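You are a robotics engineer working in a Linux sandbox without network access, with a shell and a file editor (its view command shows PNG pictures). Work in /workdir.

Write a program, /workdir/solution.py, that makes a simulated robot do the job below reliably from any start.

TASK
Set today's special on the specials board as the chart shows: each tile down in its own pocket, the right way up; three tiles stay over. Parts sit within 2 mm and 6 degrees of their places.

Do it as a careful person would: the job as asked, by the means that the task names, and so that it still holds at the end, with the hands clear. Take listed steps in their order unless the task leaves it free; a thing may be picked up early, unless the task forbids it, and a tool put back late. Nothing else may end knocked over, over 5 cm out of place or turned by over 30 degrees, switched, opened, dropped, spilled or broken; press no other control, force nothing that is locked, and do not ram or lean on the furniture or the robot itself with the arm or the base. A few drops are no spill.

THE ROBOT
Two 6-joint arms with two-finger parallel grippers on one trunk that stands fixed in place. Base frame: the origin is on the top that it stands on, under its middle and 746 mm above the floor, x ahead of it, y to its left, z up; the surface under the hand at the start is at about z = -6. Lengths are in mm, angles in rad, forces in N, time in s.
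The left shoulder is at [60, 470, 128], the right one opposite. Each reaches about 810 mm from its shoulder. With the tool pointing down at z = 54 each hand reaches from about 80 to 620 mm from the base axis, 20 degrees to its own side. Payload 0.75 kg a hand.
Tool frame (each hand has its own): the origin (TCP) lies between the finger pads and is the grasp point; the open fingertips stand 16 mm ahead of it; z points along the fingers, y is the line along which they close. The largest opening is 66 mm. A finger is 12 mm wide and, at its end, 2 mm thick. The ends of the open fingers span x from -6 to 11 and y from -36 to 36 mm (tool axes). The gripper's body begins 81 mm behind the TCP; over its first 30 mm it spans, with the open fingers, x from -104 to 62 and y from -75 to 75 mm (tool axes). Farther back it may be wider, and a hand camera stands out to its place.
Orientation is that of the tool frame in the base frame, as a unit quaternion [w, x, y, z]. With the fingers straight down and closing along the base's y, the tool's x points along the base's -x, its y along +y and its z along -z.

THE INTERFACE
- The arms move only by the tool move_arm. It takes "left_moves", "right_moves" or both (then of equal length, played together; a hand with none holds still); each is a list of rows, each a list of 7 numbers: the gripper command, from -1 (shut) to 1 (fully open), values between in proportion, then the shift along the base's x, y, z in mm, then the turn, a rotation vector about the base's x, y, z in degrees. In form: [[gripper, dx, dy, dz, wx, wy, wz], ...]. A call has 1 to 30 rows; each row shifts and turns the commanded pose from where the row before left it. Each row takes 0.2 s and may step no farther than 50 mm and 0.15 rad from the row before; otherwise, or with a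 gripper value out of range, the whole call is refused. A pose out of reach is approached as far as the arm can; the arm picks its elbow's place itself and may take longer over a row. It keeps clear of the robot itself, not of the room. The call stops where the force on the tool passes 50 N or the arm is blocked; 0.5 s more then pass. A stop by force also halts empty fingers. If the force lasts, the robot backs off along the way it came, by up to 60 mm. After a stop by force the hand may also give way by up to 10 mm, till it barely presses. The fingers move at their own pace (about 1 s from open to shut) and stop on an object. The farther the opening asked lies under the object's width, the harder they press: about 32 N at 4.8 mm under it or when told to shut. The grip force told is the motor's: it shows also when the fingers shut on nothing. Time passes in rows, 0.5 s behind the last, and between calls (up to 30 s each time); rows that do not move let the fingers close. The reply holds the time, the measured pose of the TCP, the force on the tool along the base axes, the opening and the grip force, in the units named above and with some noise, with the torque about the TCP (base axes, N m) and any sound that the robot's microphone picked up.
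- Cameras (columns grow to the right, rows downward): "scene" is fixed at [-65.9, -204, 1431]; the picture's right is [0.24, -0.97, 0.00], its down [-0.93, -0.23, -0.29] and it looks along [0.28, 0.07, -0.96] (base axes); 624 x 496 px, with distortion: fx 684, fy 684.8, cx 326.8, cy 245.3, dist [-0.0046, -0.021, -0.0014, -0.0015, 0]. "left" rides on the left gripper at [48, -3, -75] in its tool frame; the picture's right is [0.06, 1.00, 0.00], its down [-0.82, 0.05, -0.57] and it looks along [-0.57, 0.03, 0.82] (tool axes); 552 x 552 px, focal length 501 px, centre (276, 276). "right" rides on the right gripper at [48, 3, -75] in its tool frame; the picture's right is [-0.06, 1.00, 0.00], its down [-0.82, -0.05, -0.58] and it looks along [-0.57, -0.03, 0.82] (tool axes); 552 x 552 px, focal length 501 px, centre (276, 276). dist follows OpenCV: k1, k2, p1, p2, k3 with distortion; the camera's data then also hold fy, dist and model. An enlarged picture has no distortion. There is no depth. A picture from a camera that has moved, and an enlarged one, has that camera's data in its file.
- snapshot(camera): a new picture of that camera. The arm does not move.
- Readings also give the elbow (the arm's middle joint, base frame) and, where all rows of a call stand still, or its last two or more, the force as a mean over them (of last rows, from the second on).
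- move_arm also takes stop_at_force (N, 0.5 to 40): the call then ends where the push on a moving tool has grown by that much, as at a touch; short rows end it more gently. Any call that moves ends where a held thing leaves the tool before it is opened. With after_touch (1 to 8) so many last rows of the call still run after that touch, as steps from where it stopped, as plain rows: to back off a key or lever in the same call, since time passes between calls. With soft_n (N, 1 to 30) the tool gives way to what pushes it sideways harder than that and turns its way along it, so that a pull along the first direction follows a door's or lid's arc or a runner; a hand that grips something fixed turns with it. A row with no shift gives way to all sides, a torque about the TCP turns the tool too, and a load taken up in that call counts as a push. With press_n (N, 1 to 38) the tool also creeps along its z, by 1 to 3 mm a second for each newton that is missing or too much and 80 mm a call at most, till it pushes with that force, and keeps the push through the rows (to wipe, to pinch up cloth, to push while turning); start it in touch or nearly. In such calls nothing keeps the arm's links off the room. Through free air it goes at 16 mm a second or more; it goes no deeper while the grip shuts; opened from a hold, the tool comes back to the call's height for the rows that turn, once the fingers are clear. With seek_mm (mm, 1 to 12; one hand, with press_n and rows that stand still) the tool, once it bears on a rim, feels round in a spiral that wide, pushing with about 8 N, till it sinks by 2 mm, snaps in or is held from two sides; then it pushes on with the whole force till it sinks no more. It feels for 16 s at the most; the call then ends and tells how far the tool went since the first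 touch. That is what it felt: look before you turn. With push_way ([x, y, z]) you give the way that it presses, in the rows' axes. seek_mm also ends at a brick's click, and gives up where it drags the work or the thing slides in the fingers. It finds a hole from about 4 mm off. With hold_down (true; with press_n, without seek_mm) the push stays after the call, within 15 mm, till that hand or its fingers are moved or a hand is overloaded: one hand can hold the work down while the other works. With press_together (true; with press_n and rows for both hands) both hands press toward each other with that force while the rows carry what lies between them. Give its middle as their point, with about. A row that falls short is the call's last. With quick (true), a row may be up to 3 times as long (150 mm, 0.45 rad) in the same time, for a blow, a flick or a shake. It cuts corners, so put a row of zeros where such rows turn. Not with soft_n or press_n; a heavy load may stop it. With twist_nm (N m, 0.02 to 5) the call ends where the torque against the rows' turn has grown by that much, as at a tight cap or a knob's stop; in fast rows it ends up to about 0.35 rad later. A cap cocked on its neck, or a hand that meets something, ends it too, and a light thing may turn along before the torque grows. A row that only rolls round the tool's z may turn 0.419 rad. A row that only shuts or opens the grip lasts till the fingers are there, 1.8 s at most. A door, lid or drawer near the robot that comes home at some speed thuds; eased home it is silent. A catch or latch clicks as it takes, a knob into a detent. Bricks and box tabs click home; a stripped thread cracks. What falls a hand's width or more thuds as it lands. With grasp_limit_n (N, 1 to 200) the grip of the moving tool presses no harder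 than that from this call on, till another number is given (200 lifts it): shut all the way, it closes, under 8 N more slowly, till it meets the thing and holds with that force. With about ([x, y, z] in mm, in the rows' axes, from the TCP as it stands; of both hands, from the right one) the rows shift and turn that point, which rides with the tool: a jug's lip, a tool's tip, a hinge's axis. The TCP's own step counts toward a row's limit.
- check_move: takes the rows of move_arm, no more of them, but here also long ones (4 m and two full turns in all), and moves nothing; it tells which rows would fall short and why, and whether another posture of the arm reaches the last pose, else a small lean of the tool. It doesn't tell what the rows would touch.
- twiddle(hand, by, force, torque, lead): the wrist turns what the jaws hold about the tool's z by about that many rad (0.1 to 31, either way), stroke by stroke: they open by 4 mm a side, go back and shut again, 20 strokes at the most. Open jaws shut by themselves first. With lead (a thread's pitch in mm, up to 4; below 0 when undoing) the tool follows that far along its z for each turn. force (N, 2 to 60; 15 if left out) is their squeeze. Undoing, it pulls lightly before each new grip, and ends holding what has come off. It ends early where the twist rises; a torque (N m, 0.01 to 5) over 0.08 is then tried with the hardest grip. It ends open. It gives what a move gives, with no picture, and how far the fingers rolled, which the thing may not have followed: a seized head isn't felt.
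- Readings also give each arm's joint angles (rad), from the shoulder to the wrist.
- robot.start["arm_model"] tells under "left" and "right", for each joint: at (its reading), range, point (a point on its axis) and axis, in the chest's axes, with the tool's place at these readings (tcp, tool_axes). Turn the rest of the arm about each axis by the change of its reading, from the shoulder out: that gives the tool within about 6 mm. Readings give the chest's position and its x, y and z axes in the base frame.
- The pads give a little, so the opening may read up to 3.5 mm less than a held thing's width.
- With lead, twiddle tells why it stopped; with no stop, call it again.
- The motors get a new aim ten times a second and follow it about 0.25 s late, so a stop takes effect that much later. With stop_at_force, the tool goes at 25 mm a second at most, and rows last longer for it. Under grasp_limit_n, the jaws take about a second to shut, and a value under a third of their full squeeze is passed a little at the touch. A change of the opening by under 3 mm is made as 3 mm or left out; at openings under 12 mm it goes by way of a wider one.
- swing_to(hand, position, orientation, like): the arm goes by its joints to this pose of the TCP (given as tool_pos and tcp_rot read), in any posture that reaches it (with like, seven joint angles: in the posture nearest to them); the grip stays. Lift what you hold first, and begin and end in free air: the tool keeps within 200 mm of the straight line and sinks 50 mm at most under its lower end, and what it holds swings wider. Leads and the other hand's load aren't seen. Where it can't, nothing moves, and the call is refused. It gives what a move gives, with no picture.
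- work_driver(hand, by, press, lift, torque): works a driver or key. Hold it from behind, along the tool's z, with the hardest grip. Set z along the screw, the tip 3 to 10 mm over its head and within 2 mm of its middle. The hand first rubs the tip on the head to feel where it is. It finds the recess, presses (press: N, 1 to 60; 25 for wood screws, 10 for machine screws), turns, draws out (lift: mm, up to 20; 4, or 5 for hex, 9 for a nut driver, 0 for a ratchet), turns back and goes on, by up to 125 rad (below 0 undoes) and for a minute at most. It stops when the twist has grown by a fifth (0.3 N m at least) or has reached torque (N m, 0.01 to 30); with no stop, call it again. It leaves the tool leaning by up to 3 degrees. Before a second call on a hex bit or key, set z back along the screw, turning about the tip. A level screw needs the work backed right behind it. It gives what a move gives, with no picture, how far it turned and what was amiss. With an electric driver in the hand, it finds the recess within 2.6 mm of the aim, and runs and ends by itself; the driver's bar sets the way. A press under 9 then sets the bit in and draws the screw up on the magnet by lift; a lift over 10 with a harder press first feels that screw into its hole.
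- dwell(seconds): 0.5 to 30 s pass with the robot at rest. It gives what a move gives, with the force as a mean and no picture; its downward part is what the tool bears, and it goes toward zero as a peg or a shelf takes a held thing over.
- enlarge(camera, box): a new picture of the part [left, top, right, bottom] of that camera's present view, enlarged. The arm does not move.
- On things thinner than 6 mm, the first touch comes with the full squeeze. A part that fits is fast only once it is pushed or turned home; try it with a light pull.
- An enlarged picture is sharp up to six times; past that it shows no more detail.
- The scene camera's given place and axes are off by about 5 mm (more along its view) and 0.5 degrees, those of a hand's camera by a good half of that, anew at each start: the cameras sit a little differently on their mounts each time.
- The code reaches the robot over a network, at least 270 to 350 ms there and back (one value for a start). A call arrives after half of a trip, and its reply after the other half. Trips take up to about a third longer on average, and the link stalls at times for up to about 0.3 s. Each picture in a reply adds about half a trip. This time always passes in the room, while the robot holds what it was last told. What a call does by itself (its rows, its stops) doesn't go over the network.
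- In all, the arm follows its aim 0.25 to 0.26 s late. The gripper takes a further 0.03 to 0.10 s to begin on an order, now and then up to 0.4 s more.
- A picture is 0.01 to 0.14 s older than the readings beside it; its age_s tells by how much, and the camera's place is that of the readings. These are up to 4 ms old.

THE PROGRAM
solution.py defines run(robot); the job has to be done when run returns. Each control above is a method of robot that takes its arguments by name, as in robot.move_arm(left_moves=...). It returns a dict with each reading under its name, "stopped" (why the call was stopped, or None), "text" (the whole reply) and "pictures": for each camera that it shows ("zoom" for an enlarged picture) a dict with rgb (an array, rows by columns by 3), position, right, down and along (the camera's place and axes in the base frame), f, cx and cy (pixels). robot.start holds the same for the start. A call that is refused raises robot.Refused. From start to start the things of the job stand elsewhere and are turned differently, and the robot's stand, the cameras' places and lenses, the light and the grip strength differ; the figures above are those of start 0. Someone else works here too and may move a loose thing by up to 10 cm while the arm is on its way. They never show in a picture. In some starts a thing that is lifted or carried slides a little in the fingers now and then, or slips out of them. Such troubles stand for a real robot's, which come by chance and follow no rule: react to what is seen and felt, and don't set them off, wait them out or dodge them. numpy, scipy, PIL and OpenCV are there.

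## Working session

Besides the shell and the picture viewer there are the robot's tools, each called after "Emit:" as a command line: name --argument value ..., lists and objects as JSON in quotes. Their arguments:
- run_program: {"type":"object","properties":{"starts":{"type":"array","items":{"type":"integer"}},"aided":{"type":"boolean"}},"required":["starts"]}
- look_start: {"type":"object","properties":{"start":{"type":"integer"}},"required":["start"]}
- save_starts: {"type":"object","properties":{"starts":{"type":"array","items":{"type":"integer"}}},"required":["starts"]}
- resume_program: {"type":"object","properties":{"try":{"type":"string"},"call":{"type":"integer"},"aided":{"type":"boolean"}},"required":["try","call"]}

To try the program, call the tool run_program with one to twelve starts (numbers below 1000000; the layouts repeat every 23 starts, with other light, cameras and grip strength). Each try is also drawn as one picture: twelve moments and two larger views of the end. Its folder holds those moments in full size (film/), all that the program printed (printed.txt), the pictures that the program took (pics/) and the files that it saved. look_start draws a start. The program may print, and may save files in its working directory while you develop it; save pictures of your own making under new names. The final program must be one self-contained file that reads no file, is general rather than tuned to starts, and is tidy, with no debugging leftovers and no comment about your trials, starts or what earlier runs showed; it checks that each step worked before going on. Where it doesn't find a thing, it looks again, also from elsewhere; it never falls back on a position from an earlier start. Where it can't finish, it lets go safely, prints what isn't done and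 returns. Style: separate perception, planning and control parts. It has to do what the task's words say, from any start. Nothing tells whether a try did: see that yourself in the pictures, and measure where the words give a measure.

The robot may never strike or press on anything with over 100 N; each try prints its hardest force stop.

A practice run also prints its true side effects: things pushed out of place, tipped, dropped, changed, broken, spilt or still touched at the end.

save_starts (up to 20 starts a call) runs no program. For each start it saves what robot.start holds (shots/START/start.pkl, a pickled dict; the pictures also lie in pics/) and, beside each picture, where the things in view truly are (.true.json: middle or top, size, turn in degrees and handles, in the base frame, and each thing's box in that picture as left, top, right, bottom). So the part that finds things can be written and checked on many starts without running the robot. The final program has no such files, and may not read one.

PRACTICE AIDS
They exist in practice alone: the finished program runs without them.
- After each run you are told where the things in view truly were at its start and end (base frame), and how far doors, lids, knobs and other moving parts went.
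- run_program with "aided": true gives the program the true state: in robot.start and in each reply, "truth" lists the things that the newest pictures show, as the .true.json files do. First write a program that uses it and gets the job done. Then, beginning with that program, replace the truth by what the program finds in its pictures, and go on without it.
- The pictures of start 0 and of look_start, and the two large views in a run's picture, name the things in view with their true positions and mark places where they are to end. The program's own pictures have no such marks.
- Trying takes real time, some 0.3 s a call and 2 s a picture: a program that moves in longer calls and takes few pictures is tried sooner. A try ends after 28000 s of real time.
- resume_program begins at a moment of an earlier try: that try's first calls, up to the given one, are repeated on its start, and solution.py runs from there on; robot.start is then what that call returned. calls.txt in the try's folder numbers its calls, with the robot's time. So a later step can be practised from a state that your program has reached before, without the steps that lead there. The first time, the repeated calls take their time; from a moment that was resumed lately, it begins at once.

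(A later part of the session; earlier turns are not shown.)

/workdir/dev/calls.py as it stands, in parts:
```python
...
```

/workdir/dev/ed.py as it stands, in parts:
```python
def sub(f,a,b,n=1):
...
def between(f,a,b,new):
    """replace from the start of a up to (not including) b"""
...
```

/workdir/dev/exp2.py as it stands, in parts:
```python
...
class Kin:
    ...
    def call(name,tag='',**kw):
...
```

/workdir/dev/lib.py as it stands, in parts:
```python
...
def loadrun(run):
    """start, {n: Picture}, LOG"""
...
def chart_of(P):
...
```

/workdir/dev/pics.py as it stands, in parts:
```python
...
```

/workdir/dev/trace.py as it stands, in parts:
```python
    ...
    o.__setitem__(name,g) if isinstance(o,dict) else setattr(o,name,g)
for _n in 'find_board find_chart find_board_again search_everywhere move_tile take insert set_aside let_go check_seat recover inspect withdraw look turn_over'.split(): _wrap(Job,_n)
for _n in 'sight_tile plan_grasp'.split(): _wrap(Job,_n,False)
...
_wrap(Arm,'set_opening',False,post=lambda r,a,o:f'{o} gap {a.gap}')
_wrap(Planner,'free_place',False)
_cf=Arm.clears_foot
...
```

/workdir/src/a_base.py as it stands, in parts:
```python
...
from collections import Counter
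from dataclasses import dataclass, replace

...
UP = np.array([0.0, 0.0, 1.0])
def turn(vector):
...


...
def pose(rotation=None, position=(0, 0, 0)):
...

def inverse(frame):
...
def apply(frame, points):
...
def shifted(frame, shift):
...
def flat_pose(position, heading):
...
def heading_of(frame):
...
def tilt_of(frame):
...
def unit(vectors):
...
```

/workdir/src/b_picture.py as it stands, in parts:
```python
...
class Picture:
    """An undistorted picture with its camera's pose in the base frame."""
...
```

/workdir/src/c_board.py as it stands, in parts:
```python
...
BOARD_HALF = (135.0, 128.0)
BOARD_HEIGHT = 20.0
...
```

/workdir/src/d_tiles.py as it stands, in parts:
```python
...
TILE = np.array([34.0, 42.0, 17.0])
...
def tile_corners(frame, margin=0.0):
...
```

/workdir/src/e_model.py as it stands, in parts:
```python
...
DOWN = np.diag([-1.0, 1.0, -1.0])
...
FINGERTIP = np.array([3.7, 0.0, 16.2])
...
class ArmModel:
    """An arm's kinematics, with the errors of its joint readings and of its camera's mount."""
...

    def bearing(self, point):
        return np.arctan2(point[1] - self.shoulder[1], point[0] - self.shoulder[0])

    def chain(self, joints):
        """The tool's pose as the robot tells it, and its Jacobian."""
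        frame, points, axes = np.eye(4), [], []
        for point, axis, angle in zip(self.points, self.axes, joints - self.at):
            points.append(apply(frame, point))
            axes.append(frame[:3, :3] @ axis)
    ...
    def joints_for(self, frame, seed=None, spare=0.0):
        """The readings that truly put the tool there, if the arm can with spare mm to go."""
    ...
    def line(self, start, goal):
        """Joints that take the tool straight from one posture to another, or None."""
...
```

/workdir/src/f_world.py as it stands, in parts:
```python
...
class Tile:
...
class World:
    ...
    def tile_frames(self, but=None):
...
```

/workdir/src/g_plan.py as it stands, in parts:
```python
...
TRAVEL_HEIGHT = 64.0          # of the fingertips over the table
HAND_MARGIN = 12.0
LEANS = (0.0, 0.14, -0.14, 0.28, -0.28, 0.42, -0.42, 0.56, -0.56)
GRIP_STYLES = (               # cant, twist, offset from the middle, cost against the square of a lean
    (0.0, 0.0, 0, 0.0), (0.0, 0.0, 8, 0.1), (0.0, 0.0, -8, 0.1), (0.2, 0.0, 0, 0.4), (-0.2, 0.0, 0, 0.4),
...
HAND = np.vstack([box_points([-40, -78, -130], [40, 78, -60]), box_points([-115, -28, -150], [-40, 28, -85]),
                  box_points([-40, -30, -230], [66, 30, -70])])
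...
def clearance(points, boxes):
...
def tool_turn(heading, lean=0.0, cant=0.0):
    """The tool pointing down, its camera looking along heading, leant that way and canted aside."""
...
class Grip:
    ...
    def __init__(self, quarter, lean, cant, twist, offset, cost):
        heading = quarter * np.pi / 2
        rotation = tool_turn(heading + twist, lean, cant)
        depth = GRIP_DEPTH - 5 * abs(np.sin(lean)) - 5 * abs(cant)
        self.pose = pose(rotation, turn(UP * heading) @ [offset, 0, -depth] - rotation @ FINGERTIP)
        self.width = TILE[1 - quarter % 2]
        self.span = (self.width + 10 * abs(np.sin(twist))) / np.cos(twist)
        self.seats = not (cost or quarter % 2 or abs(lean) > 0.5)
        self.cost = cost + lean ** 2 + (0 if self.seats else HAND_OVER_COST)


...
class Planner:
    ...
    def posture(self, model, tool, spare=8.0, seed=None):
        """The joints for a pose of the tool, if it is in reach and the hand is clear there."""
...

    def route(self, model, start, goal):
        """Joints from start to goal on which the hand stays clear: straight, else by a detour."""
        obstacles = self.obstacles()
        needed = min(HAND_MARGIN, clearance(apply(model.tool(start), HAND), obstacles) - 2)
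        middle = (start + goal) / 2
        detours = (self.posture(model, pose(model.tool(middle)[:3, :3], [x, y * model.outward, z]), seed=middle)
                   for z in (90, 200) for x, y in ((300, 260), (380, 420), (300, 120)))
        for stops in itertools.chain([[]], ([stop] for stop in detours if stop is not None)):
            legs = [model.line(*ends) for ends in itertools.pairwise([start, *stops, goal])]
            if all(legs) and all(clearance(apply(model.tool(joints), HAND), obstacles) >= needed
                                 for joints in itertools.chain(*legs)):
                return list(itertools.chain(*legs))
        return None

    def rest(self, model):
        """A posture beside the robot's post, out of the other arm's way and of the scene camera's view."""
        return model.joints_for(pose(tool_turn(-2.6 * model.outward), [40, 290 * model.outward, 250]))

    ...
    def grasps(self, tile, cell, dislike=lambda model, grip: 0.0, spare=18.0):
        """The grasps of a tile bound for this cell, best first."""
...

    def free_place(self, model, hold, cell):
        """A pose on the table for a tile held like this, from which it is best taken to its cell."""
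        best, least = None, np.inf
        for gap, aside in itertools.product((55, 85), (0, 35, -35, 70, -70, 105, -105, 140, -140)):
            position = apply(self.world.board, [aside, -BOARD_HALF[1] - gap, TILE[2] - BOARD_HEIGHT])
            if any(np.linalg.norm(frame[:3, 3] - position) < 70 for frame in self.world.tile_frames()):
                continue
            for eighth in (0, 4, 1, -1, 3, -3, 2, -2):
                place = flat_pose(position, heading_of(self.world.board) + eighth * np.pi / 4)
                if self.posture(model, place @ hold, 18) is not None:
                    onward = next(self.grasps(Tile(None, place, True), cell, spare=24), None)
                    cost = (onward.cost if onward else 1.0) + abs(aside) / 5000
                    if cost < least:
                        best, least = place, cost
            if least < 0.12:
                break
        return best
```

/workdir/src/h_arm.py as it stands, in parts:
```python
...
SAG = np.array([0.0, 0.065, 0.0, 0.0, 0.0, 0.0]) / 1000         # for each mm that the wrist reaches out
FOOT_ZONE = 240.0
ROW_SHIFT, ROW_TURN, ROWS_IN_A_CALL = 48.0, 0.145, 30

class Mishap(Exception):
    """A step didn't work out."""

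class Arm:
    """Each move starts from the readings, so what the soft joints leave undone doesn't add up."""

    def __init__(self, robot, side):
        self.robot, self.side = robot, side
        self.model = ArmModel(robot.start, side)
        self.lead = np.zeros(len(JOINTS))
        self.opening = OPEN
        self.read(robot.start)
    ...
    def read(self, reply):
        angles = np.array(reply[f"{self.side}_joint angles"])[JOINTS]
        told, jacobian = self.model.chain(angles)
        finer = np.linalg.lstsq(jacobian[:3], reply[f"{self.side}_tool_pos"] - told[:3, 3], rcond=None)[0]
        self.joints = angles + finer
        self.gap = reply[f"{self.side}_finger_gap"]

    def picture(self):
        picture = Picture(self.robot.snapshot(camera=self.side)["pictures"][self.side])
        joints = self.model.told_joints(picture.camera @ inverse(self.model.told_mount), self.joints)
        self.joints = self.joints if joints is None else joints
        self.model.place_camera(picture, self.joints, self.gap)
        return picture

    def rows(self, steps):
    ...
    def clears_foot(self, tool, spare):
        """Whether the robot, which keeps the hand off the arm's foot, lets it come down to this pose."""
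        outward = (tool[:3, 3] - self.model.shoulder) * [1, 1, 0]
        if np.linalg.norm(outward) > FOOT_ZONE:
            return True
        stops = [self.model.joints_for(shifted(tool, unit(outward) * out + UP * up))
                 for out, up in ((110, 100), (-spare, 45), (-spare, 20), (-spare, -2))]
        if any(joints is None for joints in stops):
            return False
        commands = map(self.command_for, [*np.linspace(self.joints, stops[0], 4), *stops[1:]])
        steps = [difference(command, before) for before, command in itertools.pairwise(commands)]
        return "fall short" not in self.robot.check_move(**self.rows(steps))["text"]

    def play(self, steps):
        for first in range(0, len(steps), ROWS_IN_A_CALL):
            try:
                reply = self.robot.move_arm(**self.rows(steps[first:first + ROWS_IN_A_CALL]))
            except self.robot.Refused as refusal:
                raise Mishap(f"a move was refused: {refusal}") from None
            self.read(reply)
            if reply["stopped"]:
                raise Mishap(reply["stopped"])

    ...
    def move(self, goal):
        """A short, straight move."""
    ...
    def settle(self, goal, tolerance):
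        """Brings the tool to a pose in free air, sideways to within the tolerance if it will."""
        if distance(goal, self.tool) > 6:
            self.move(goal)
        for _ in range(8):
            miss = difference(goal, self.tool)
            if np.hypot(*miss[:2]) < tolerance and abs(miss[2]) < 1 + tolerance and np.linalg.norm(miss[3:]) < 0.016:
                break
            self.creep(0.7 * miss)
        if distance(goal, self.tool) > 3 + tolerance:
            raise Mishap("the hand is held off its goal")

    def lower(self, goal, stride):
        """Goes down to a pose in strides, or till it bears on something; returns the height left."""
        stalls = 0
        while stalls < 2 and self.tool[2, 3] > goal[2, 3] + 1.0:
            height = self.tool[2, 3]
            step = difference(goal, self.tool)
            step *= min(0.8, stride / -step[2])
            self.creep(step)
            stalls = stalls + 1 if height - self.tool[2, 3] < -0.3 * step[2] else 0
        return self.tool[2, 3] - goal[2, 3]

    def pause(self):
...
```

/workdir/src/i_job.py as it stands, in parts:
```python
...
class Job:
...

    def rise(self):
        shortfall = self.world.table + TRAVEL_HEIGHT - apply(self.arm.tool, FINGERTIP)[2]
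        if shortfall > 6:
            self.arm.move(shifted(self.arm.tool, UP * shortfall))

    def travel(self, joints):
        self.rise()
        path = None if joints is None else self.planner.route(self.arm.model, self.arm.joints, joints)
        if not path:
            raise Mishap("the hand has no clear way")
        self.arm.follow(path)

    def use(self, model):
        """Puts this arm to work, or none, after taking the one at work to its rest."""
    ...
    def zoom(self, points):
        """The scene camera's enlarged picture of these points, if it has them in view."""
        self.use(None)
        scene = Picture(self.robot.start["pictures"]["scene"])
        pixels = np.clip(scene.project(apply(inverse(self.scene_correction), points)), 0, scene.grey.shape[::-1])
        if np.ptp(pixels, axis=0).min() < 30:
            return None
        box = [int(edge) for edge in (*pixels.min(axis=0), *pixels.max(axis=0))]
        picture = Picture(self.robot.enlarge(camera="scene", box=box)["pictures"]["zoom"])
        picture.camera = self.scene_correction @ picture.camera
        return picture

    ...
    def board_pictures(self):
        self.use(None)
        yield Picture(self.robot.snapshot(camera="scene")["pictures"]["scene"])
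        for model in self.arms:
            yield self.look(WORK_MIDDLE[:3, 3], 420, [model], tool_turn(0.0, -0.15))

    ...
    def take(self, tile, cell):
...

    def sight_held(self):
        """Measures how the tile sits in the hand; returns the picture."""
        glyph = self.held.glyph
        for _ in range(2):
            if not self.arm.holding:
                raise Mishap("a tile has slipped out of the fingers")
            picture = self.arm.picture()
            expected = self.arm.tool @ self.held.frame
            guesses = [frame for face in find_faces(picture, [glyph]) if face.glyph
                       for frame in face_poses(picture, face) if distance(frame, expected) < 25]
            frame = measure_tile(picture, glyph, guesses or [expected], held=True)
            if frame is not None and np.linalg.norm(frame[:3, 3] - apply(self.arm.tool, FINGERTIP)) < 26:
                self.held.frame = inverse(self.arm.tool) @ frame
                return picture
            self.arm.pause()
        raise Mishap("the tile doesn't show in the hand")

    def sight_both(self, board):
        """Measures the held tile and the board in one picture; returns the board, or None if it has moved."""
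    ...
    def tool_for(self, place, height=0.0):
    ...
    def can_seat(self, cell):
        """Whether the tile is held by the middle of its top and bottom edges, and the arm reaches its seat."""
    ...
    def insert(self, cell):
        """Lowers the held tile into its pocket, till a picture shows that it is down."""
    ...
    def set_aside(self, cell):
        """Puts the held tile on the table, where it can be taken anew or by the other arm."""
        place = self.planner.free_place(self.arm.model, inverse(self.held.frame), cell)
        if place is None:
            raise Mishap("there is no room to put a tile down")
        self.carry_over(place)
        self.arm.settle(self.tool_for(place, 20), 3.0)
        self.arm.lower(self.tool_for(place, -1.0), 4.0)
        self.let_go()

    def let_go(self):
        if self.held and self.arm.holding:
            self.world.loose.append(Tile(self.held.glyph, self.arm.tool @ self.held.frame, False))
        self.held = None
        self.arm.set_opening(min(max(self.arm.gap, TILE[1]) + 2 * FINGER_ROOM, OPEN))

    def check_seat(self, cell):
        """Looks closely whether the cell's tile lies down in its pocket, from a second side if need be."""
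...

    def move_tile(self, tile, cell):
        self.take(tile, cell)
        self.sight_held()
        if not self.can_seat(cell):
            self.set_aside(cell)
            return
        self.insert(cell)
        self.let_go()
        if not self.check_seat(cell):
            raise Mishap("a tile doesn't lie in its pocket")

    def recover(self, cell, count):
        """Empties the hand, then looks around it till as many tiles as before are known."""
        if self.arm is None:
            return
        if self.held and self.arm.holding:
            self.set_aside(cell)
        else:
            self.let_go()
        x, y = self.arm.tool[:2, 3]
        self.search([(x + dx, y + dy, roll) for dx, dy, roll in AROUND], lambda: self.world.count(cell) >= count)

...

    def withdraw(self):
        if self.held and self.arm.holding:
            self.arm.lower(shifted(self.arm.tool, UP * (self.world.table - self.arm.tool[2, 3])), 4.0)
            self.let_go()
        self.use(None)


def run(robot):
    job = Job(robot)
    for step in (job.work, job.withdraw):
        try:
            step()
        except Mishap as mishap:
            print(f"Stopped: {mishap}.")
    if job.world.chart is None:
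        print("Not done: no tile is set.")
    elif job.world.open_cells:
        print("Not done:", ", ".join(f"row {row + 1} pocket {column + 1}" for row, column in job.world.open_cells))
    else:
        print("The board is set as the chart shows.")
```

```bash
cd /workdir && python dev/calls.py 017_start2310 200 220; python dev/pics.py 017_start2310 201-201 -c 1 -s 1 >/dev/null; ls runs/017_start2310/film; python - <<'E'
import cv2,glob
f=sorted(glob.glob('/workdir/runs/017_start2310/film/*'))
a=cv2.imread(f[0]);print(a.shape)
ims=[cv2.resize(cv2.imread(x)[250:496,0:260],None,fx=2.2,fy=2.2,interpolation=cv2.INTER_CUBIC) for x in (f[5],f[11])]
import numpy as np
cv2.imwrite('/workdir/view/a.png',np.clip(np.hstack(ims)*1.8,0,255))
E
```

```text
200 l 15 [-271.   310.6   -9.6   10.9   11.5   67.4] pos [162.6 371.8  94.1] F [ 3.9 -4.3  1.1] q [0.681, -0.445, 2.491, 0.061, 1.349, 0.365] gap 53.9
201 snapshot 
202 check_move left hand would fall short: row 4, 5, 6 (row 4: the arm would meet the robot's body; short
203 check_move every row is in reach
204 l 14 [ -0.8  -9.1 -34.6   4.7   1.7 -66.6] pos [159.5 363.4  59.3] F [ 1.3 -1.   3.9] q [1.059, -0.323, 2.553, -0.187, 1.21, -0.272] gap 53.9
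205 l 1 [  3.7   0.1 -17.   -1.4  -0.1  -0.7] pos [161.4 362.5  42.3] F [-0.5 -2.5  4.4] q [1.052, -0.293, 2.594, -0.197, 1.108, -0.286] gap 53.9
206 snapshot 
207 l 1 [ 1.1  1.4 -7.9 -1.2  2.1  0.4] pos [164.3 363.7  34.8] F [-0.4 -2.2  3.7] q [0.995, -0.272, 2.602, -0.171, 1.065, -0.356] gap 53.9
208 l 1 [-1.8 -0.7 -0.7  0.2  0.1 -0.8] pos [163.2 365.1  32.5] F [2.8 0.3 0.4] q [0.993, -0.258, 2.604, -0.169, 1.063, -0.358] gap 53.9
209 l 1 [-0.4 -0.9 -7.  -0.4 -0.4  0.3] pos [162.6 364.1  27.2] F [ 2.5 -0.3  4.3] q [0.998, -0.25, 2.618, -0.169, 1.028, -0.349] gap 53.9
210 l 1 [ 3.1 -4.8 -1.6  0.6  0.4  0. ] pos [162.2 364.6  22.4] F [-1.8  4.6 -0.4] q [1.0, -0.215, 2.615, -0.171, 1.021, -0.34] gap 53.9
211 l 3 [0. 0. 0. 0. 0. 0.] pos [163.1 363.5  22.1] F [-2.5  5.4  1.5] q [1.002, -0.208, 2.609, -0.173, 1.023, -0.34] gap 34.5
212 l 3 [ 2.   1.1 60.8 -1.  -1.   0.7] pos [168.8 360.2  82.2] F [ 3.5 -4.8 -8.7] q [0.993, -0.4, 2.506, -0.164, 1.269, -0.382] gap 33.4
213 snapshot 
214 l 1 [-0.5  0.8 -7.9  2.5  1.7  0. ] pos [171.8 362.3  79.1] F [ 4.8 -0.4  3.1] q [0.991, -0.354, 2.494, -0.182, 1.281, -0.389] gap 33.4
215 l 1 [-1.1 -1.1 -4.1  1.3  0.9 -0.6] pos [172.  362.5  74.6] F [5.8 2.8 3.8] q [0.991, -0.314, 2.487, -0.183, 1.283, -0.393] gap 33.4
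216 l 1 [-0.1 -0.1 -4.1  1.3  0.9 -0.1] pos [172.6 362.8  71.3] F [6.4 1.5 4. ] q [0.991, -0.288, 2.484, -0.187, 1.283, -0.394] gap 33.3
217 l 1 [-0.1 -0.1 -4.1  1.3  0.8 -0.1] pos [172.9 362.6  67. ] F [7.2 3.8 3.4] q [0.993, -0.251, 2.477, -0.19, 1.283, -0.394] gap 33.3
218 l 1 [-0.2 -0.1 -4.1  1.3  0.8 -0.1] pos [173.1 362.3  63.2] F [9.2 2.8 5. ] q [0.995, -0.222, 2.471, -0.19, 1.281, -0.394] gap 33.3
219 l 1 [-2.9  4.  -6.1  0.1  0.2  0. ] pos [173.6 361.7  58.8] F [12.3 -1.   8.2] q [0.995, -0.209, 2.477, -0.192, 1.264, -0.394] gap 33.1
220 l 1 [-0.4 -0.  -4.  -0.5 -0.4  0.4] pos [173.3 362.3  54.8] F [12.6 -1.2  8.9] q [0.997, -0.208, 2.491, -0.195, 1.237, -0.384] gap 33.1
00_0s.png
01_17s.png
02_38s.png
03_66s.png
04_96s.png
05_113s.png
06_136s.png
07_165s.png
08_196s.png
09_247s.png
10_290s.png
11_336s.png
(400, 640, 3)[ WARN:0@0.041] global loadsave.cpp:1063 imwrite_ Unsupported depth image for selected encoder is fallbacked to CV_8U.
```

View /workdir/view/a.png

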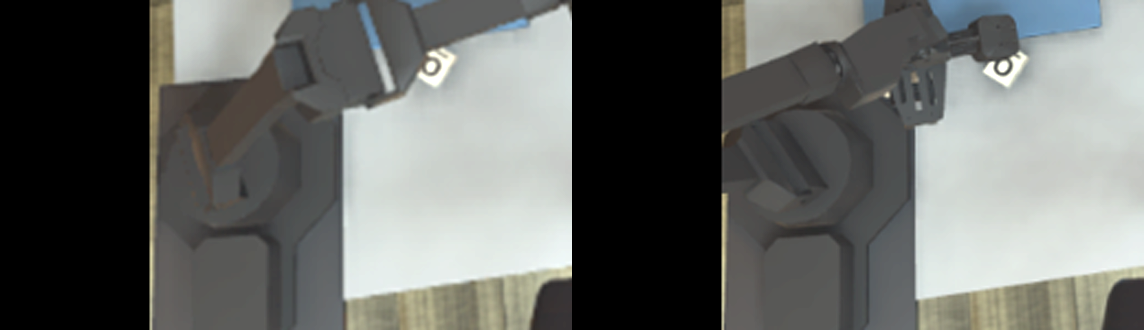

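```bash
cd /workdir && cat > /tmp/e1.py <<'E'
exec(open('/workdir/dev/ed.py').read())
sub('e_model.py','''    def bearing(self, point):
        return np.arctan2(point[1] - self.shoulder[1], point[0] - self.shoulder[0])
''','''    def bearing(self, point):
        return np.arctan2(point[1] - self.shoulder[1], point[0] - self.shoulder[0])

    def from_foot(self, frame):
        """The level way from the arm's foot to a pose, and its length."""
        offset = (frame[:3, 3] - self.shoulder) * [1, 1, 0]
        return unit(offset), np.linalg.norm(offset)
''')
sub('g_plan.py','''HAND_MARGIN = 12.0
''','''HAND_MARGIN = 12.0
FOOT_ZONE = 200.0             # within this radius of an arm's foot its hand hasn't room for every turn
''')
sub('g_plan.py','''(self.width + 10 * abs(np.sin(twist))) / np.cos(twist)''','''(self.width + 10 * abs(twist) + 10 * abs(cant)) / np.cos(twist)''')
between('g_plan.py','    def route(self','    def rest(self','''    def porch(self, model, joints):
        """The stop, if any is needed, by which the hand comes straight in toward its arm's foot or goes out."""
        tool = model.tool(joints)
        outward, radius = model.from_foot(tool)
        if radius > FOOT_ZONE - 25:
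            return []
        stop = self.posture(model, shifted(tool, outward * (FOOT_ZONE - radius) + UP * 15), 0, joints)
        return [] if stop is None else [stop]

    def route(self, model, start, goal):
        """Joints from start to goal on which the hand stays clear: straight, else by a detour."""
        obstacles = self.obstacles()
        needed = min(HAND_MARGIN, clearance(apply(model.tool(start), HAND), obstacles) - 2)
        first, last = [start, *self.porch(model, start)], [*self.porch(model, goal), goal]
        middle = (start + goal) / 2
        rotation = model.tool(middle)[:3, :3]
        detours = (self.posture(model, pose(rotation, [x, y * model.outward, z]), seed=middle)
                   for z in (90, 200) for x, y in ((300, 260), (380, 420), (300, 120)))
        for stops in itertools.chain([[]], ([stop] for stop in detours if stop is not None)):
            legs = [model.line(*ends) for ends in itertools.pairwise(first + stops + last)]
            if all(legs) and all(clearance(apply(model.tool(joints), HAND), obstacles) >= needed
                                 for joints in itertools.chain(*legs)):
                return list(itertools.chain(*legs))
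        return None

''')
between('g_plan.py','    def free_place(self',None,'''    def free_places(self):
        """Level poses for a tile on the bare table between the robot and the board, spot by spot."""
        board = self.world.board
        for gap, aside in itertools.product((55, 85, 115), sorted(range(-140, 141, 35), key=abs)):
            position = apply(board, [aside, -BOARD_HALF[1] - gap, TILE[2] - BOARD_HEIGHT])
            if all(np.linalg.norm(frame[:3, 3] - position) > 70 for frame in self.world.tile_frames()):
                yield [flat_pose(position, heading_of(board) + eighth * np.pi / 4)
                       for eighth in (0, 4, 1, -1, 3, -3, 2, -2)]

    def resting_place(self, model, hold, cell):
        """Where to put down a tile held like this, so that it is best taken on to its cell.

        If the hand would lean too far with the tile level, the tile is put down on one edge.
        """
        def cost(place):
            onward = next(self.grasps(Tile(None, place, True), cell, spare=24), None)
            return onward.cost if onward else 1.0

        for spare, easing in ((18, 0.0), (10, 0.4), (2, 0.7)):
            tilt = pose(turn(easing * np.cross(UP, hold[:3, 2])))
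            tilt[2, 3] = -TILE[2] - tile_corners(tilt)[:, 2].min()
            options = []
            for places in self.free_places():
                options += [(cost(place) + 0.001 * len(options), place @ tilt) for place in places
                            if self.posture(model, place @ tilt @ hold, spare) is not None]
                options.sort(key=lambda option: option[0])
                if options and options[0][0] < 0.12:
                    break
            if options:
                return options[0][1]
        return None
''')
sub('h_arm.py','FOOT_ZONE = 240.0\n','')
sub('h_arm.py','''        outward = (tool[:3, 3] - self.model.shoulder) * [1, 1, 0]
        if np.linalg.norm(outward) > FOOT_ZONE:
            return True
        stops = [self.model.joints_for(shifted(tool, unit(outward) * out + UP * up))''','''        outward, radius = self.model.from_foot(tool)
        if radius > FOOT_ZONE + 40:
            return True
        stops = [self.model.joints_for(shifted(tool, outward * out + UP * up))''')
sub('h_arm.py','''        self.gap = reply[f"{self.side}_finger_gap"]
''','''        self.gap = reply[f"{self.side}_finger_gap"]
        self.push = reply[f"{self.side}_contact_force"][2]
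''')
sub('h_arm.py','''        while stalls < 2 and self.tool[2, 3] > goal[2, 3] + 1.0:''','''        while stalls < 2 and self.push < FIRM_PUSH and self.tool[2, 3] > goal[2, 3] + 1.0:''')
sub('h_arm.py','''ROW_SHIFT, ROW_TURN''','''FIRM_PUSH = 14.0              # N, well over what the joints' friction feigns
ROW_SHIFT, ROW_TURN''')
sub('h_arm.py','> 3 + tolerance','> 4 + tolerance')
sub('h_arm.py','''        return "fall short" not in self.robot.check_move(**self.rows(steps))["text"]
''','''        return "fall short" not in call(self.robot, "check_move", **self.rows(steps))["text"]
''')
between('h_arm.py','''            try:
                reply = self.robot.move_arm''','''            self.read(reply)''','''            reply = call(self.robot, "move_arm", **self.rows(steps[first:first + ROWS_IN_A_CALL]))
''')
sub('h_arm.py','''class Arm:''','''def call(robot, control, **arguments):
    try:
        return getattr(robot, control)(**arguments)
    except robot.Refused as refusal:
        raise Mishap(f"{control} was refused: {refusal}") from None


class Arm:''')
sub('h_arm.py','''Picture(self.robot.snapshot(camera=self.side)["pictures"][self.side])''','''Picture(call(self.robot, "snapshot", camera=self.side)["pictures"][self.side])''')
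sub('i_job.py','''self.robot.enlarge(camera="scene", box=box)''','''call(self.robot, "enlarge", camera="scene", box=box)''')
sub('i_job.py','''self.robot.snapshot(camera="scene")''','''call(self.robot, "snapshot", camera="scene")''')
between('i_job.py','    def rise(self','    def travel(self','''    def rise(self):
        """Goes up to the height of travel, slanting away from the arm's foot where that is near."""
        shortfall = self.world.table + TRAVEL_HEIGHT - apply(self.arm.tool, FINGERTIP)[2]
        outward, radius = self.arm.model.from_foot(self.arm.tool)
        if shortfall > 6:
            self.arm.move(shifted(self.arm.tool, (UP + 0.35 * outward * (radius < FOOT_ZONE)) * shortfall))

''')
sub('i_job.py','self.planner.free_place(','self.planner.resting_place(')
between('i_job.py','    def move_tile(self','    def recover(self','''    def move_tile(self, tile, cell):
        """Takes a tile to its pocket, by way of the table where it needs another grip or the other hand."""
        for _ in range(4):
            self.take(tile, cell)
            self.sight_held()
            if self.can_seat(cell):
                break
            tile = self.set_aside(cell)
        else:
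            raise Mishap("no grip takes a tile to its pocket")
        self.insert(cell)
        self.let_go()
        if not self.check_seat(cell):
            raise Mishap("a tile doesn't lie in its pocket")

''')
sub('i_job.py','''        self.arm.lower(self.tool_for(place, -1.0), 4.0)
        self.let_go()
''','''        self.arm.lower(self.tool_for(place, -1.0), 4.0)
        self.check_grip()
        self.let_go()
        return self.world.loose[-1]
''')
sub('i_job.py','''where it can be taken anew or by the other arm."""''','''where it can be taken anew or by the other arm, and returns it."""''')
sub('i_job.py','''            if not self.arm.holding:
                raise Mishap("a tile has slipped out of the fingers")
            picture''','''            self.check_grip()
            picture''')
sub('i_job.py','''    def sight_held(self):''','''    def check_grip(self):
        if not self.arm.holding:
            raise Mishap("a tile has slipped out of the fingers")

    def sight_held(self):''')
sub('i_job.py','''            return
        if self.held and self.arm.holding:
            self.set_aside(cell)''','''            return
        self.arm.pause()
        if self.held and self.arm.holding:
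            self.set_aside(cell)''')
between('i_job.py','    def withdraw(self','def run(robot)','''    def empty_hand(self):
        """Sets a tile that is still held on whatever lies under it."""
        if self.held and self.arm.holding:
            height = tile_corners(self.arm.tool @ self.held.frame)[:, 2].min() - self.world.table
            with suppress(Mishap):
                self.arm.lower(shifted(self.arm.tool, -UP * height), 3.0)
            self.let_go()

    def withdraw(self):
        self.use(None)


''')
sub('i_job.py','(job.work, job.withdraw)','(job.work, job.empty_hand, job.withdraw)')
sub('a_base.py','from dataclasses','from contextlib import suppress\nfrom dataclasses')
E
python /tmp/e1.py && sed -i "s/_wrap(Planner,'free_place',False)/_wrap(Planner,'resting_place',False)/; s/inspect withdraw look/inspect empty_hand withdraw look/" dev/trace.py && python dev/build.py && grep -n "stopped" -A3 src/h_arm.py
```

```text
1803 lines
78:            if reply["stopped"]:
79:                raise Mishap(reply["stopped"])
80-
81-    def command_for(self, joints):
82-        wrist = apply(self.model.tool(joints), WRIST) - self.model.shoulder
```

```bash
cd /workdir && cat > /tmp/fp.py <<'E'
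exec(open('/workdir/dev/lib.py').read())
st,P,LOG=loadrun('017_start2310')
ch,nm=chart_of(P)
models=[ArmModel(st,s) for s in('left','right')]
w=World(flat_pose([394.1,-12.4,19],np.radians(-83.2)));w.chart=ch
w.loose=[Tile(None,flat_pose([210,-34,15],0),True)]
pl=Planner(models,w)
R=turn(np.radians([16.7,-23.8,-88.8]))@DOWN.T
held=pose(R,[11.7,0,14.5]);hold=inverse(held)
t=time.time();p=pl.resting_place(models[0],hold,(0,0));print(p,time.time()-t,np.degrees(tilt_of(p)),180-np.degrees(tilt_of(p@hold)),tile_corners(p)[:,2].min(),w.table)
m=models[0];a=m.joints_for(pose(tool_turn(-1.4,-.28),[160,365,80]));b=pl.posture(m,shifted(p@hold,UP*50))
for q in pl.route(m,a,b): print(m.tool(q)[:3,3],q)
print([m.from_foot(m.tool(pl.rest(m)))[1] for m in models])
E
python /tmp/fp.py
```

```text
[[  -0.62    0.77    0.15  220.68]
 [  -0.79   -0.61   -0.08 -103.58]
 [   0.03   -0.17    0.98   19.87]
 [   0.      0.      0.      1.  ]] 0.07500767707824707 10.113329706325985 16.07207370793259 -1.0 -1.0
[178.99 345.03  87.5 ] [ 0.95 -0.32  2.42 -0.13  1.3  -0.4 ]
[197.98 325.07  95.  ] [ 0.93 -0.24  2.32 -0.13  1.32 -0.42]
[198.56 301.76  94.2 ] [ 0.99 -0.19  2.28 -0.13  1.3  -0.49]
[199.14 278.44  93.4 ] [ 1.05 -0.15  2.23 -0.13  1.28 -0.57]
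[199.72 255.13  92.6 ] [ 1.09 -0.1   2.17 -0.13  1.26 -0.66]
[200.3  231.82  91.8 ] [ 1.13 -0.05  2.12 -0.14  1.25 -0.75]
[200.88 208.51  91.01] [ 1.17  0.    2.06 -0.14  1.23 -0.85]
[201.46 185.19  90.21] [ 1.2   0.05  2.   -0.15  1.22 -0.95]
[202.04 161.88  89.41] [ 1.23  0.1   1.93 -0.16  1.21 -1.05]
[202.62 138.57  88.61] [ 1.25  0.15  1.87 -0.17  1.21 -1.16]
[203.2  115.26  87.81] [ 1.27  0.2   1.8  -0.18  1.2  -1.27]
[203.78  91.94  87.01] [ 1.29  0.26  1.72 -0.19  1.2  -1.38]
[204.36  68.63  86.21] [ 1.31  0.31  1.65 -0.2   1.2  -1.5 ]
[204.94  45.32  85.41] [ 1.33  0.36  1.57 -0.2   1.2  -1.62]
[205.52  22.01  84.61] [ 1.34  0.42  1.48 -0.21  1.2  -1.74]
[206.1   -1.31  83.81] [ 1.35  0.48  1.39 -0.22  1.21 -1.86]
[206.68 -24.62  83.02] [ 1.36  0.54  1.29 -0.22  1.22 -1.99]
[207.26 -47.93  82.22] [ 1.37  0.61  1.18 -0.22  1.24 -2.12]
[207.84 -71.24  81.42] [ 1.38  0.68  1.06 -0.23  1.26 -2.25]
[208.42 -94.55  80.62] [ 1.39  0.76  0.93 -0.23  1.29 -2.39]
[np.float64(181.11803235730844), np.float64(181.119526404479)]
```

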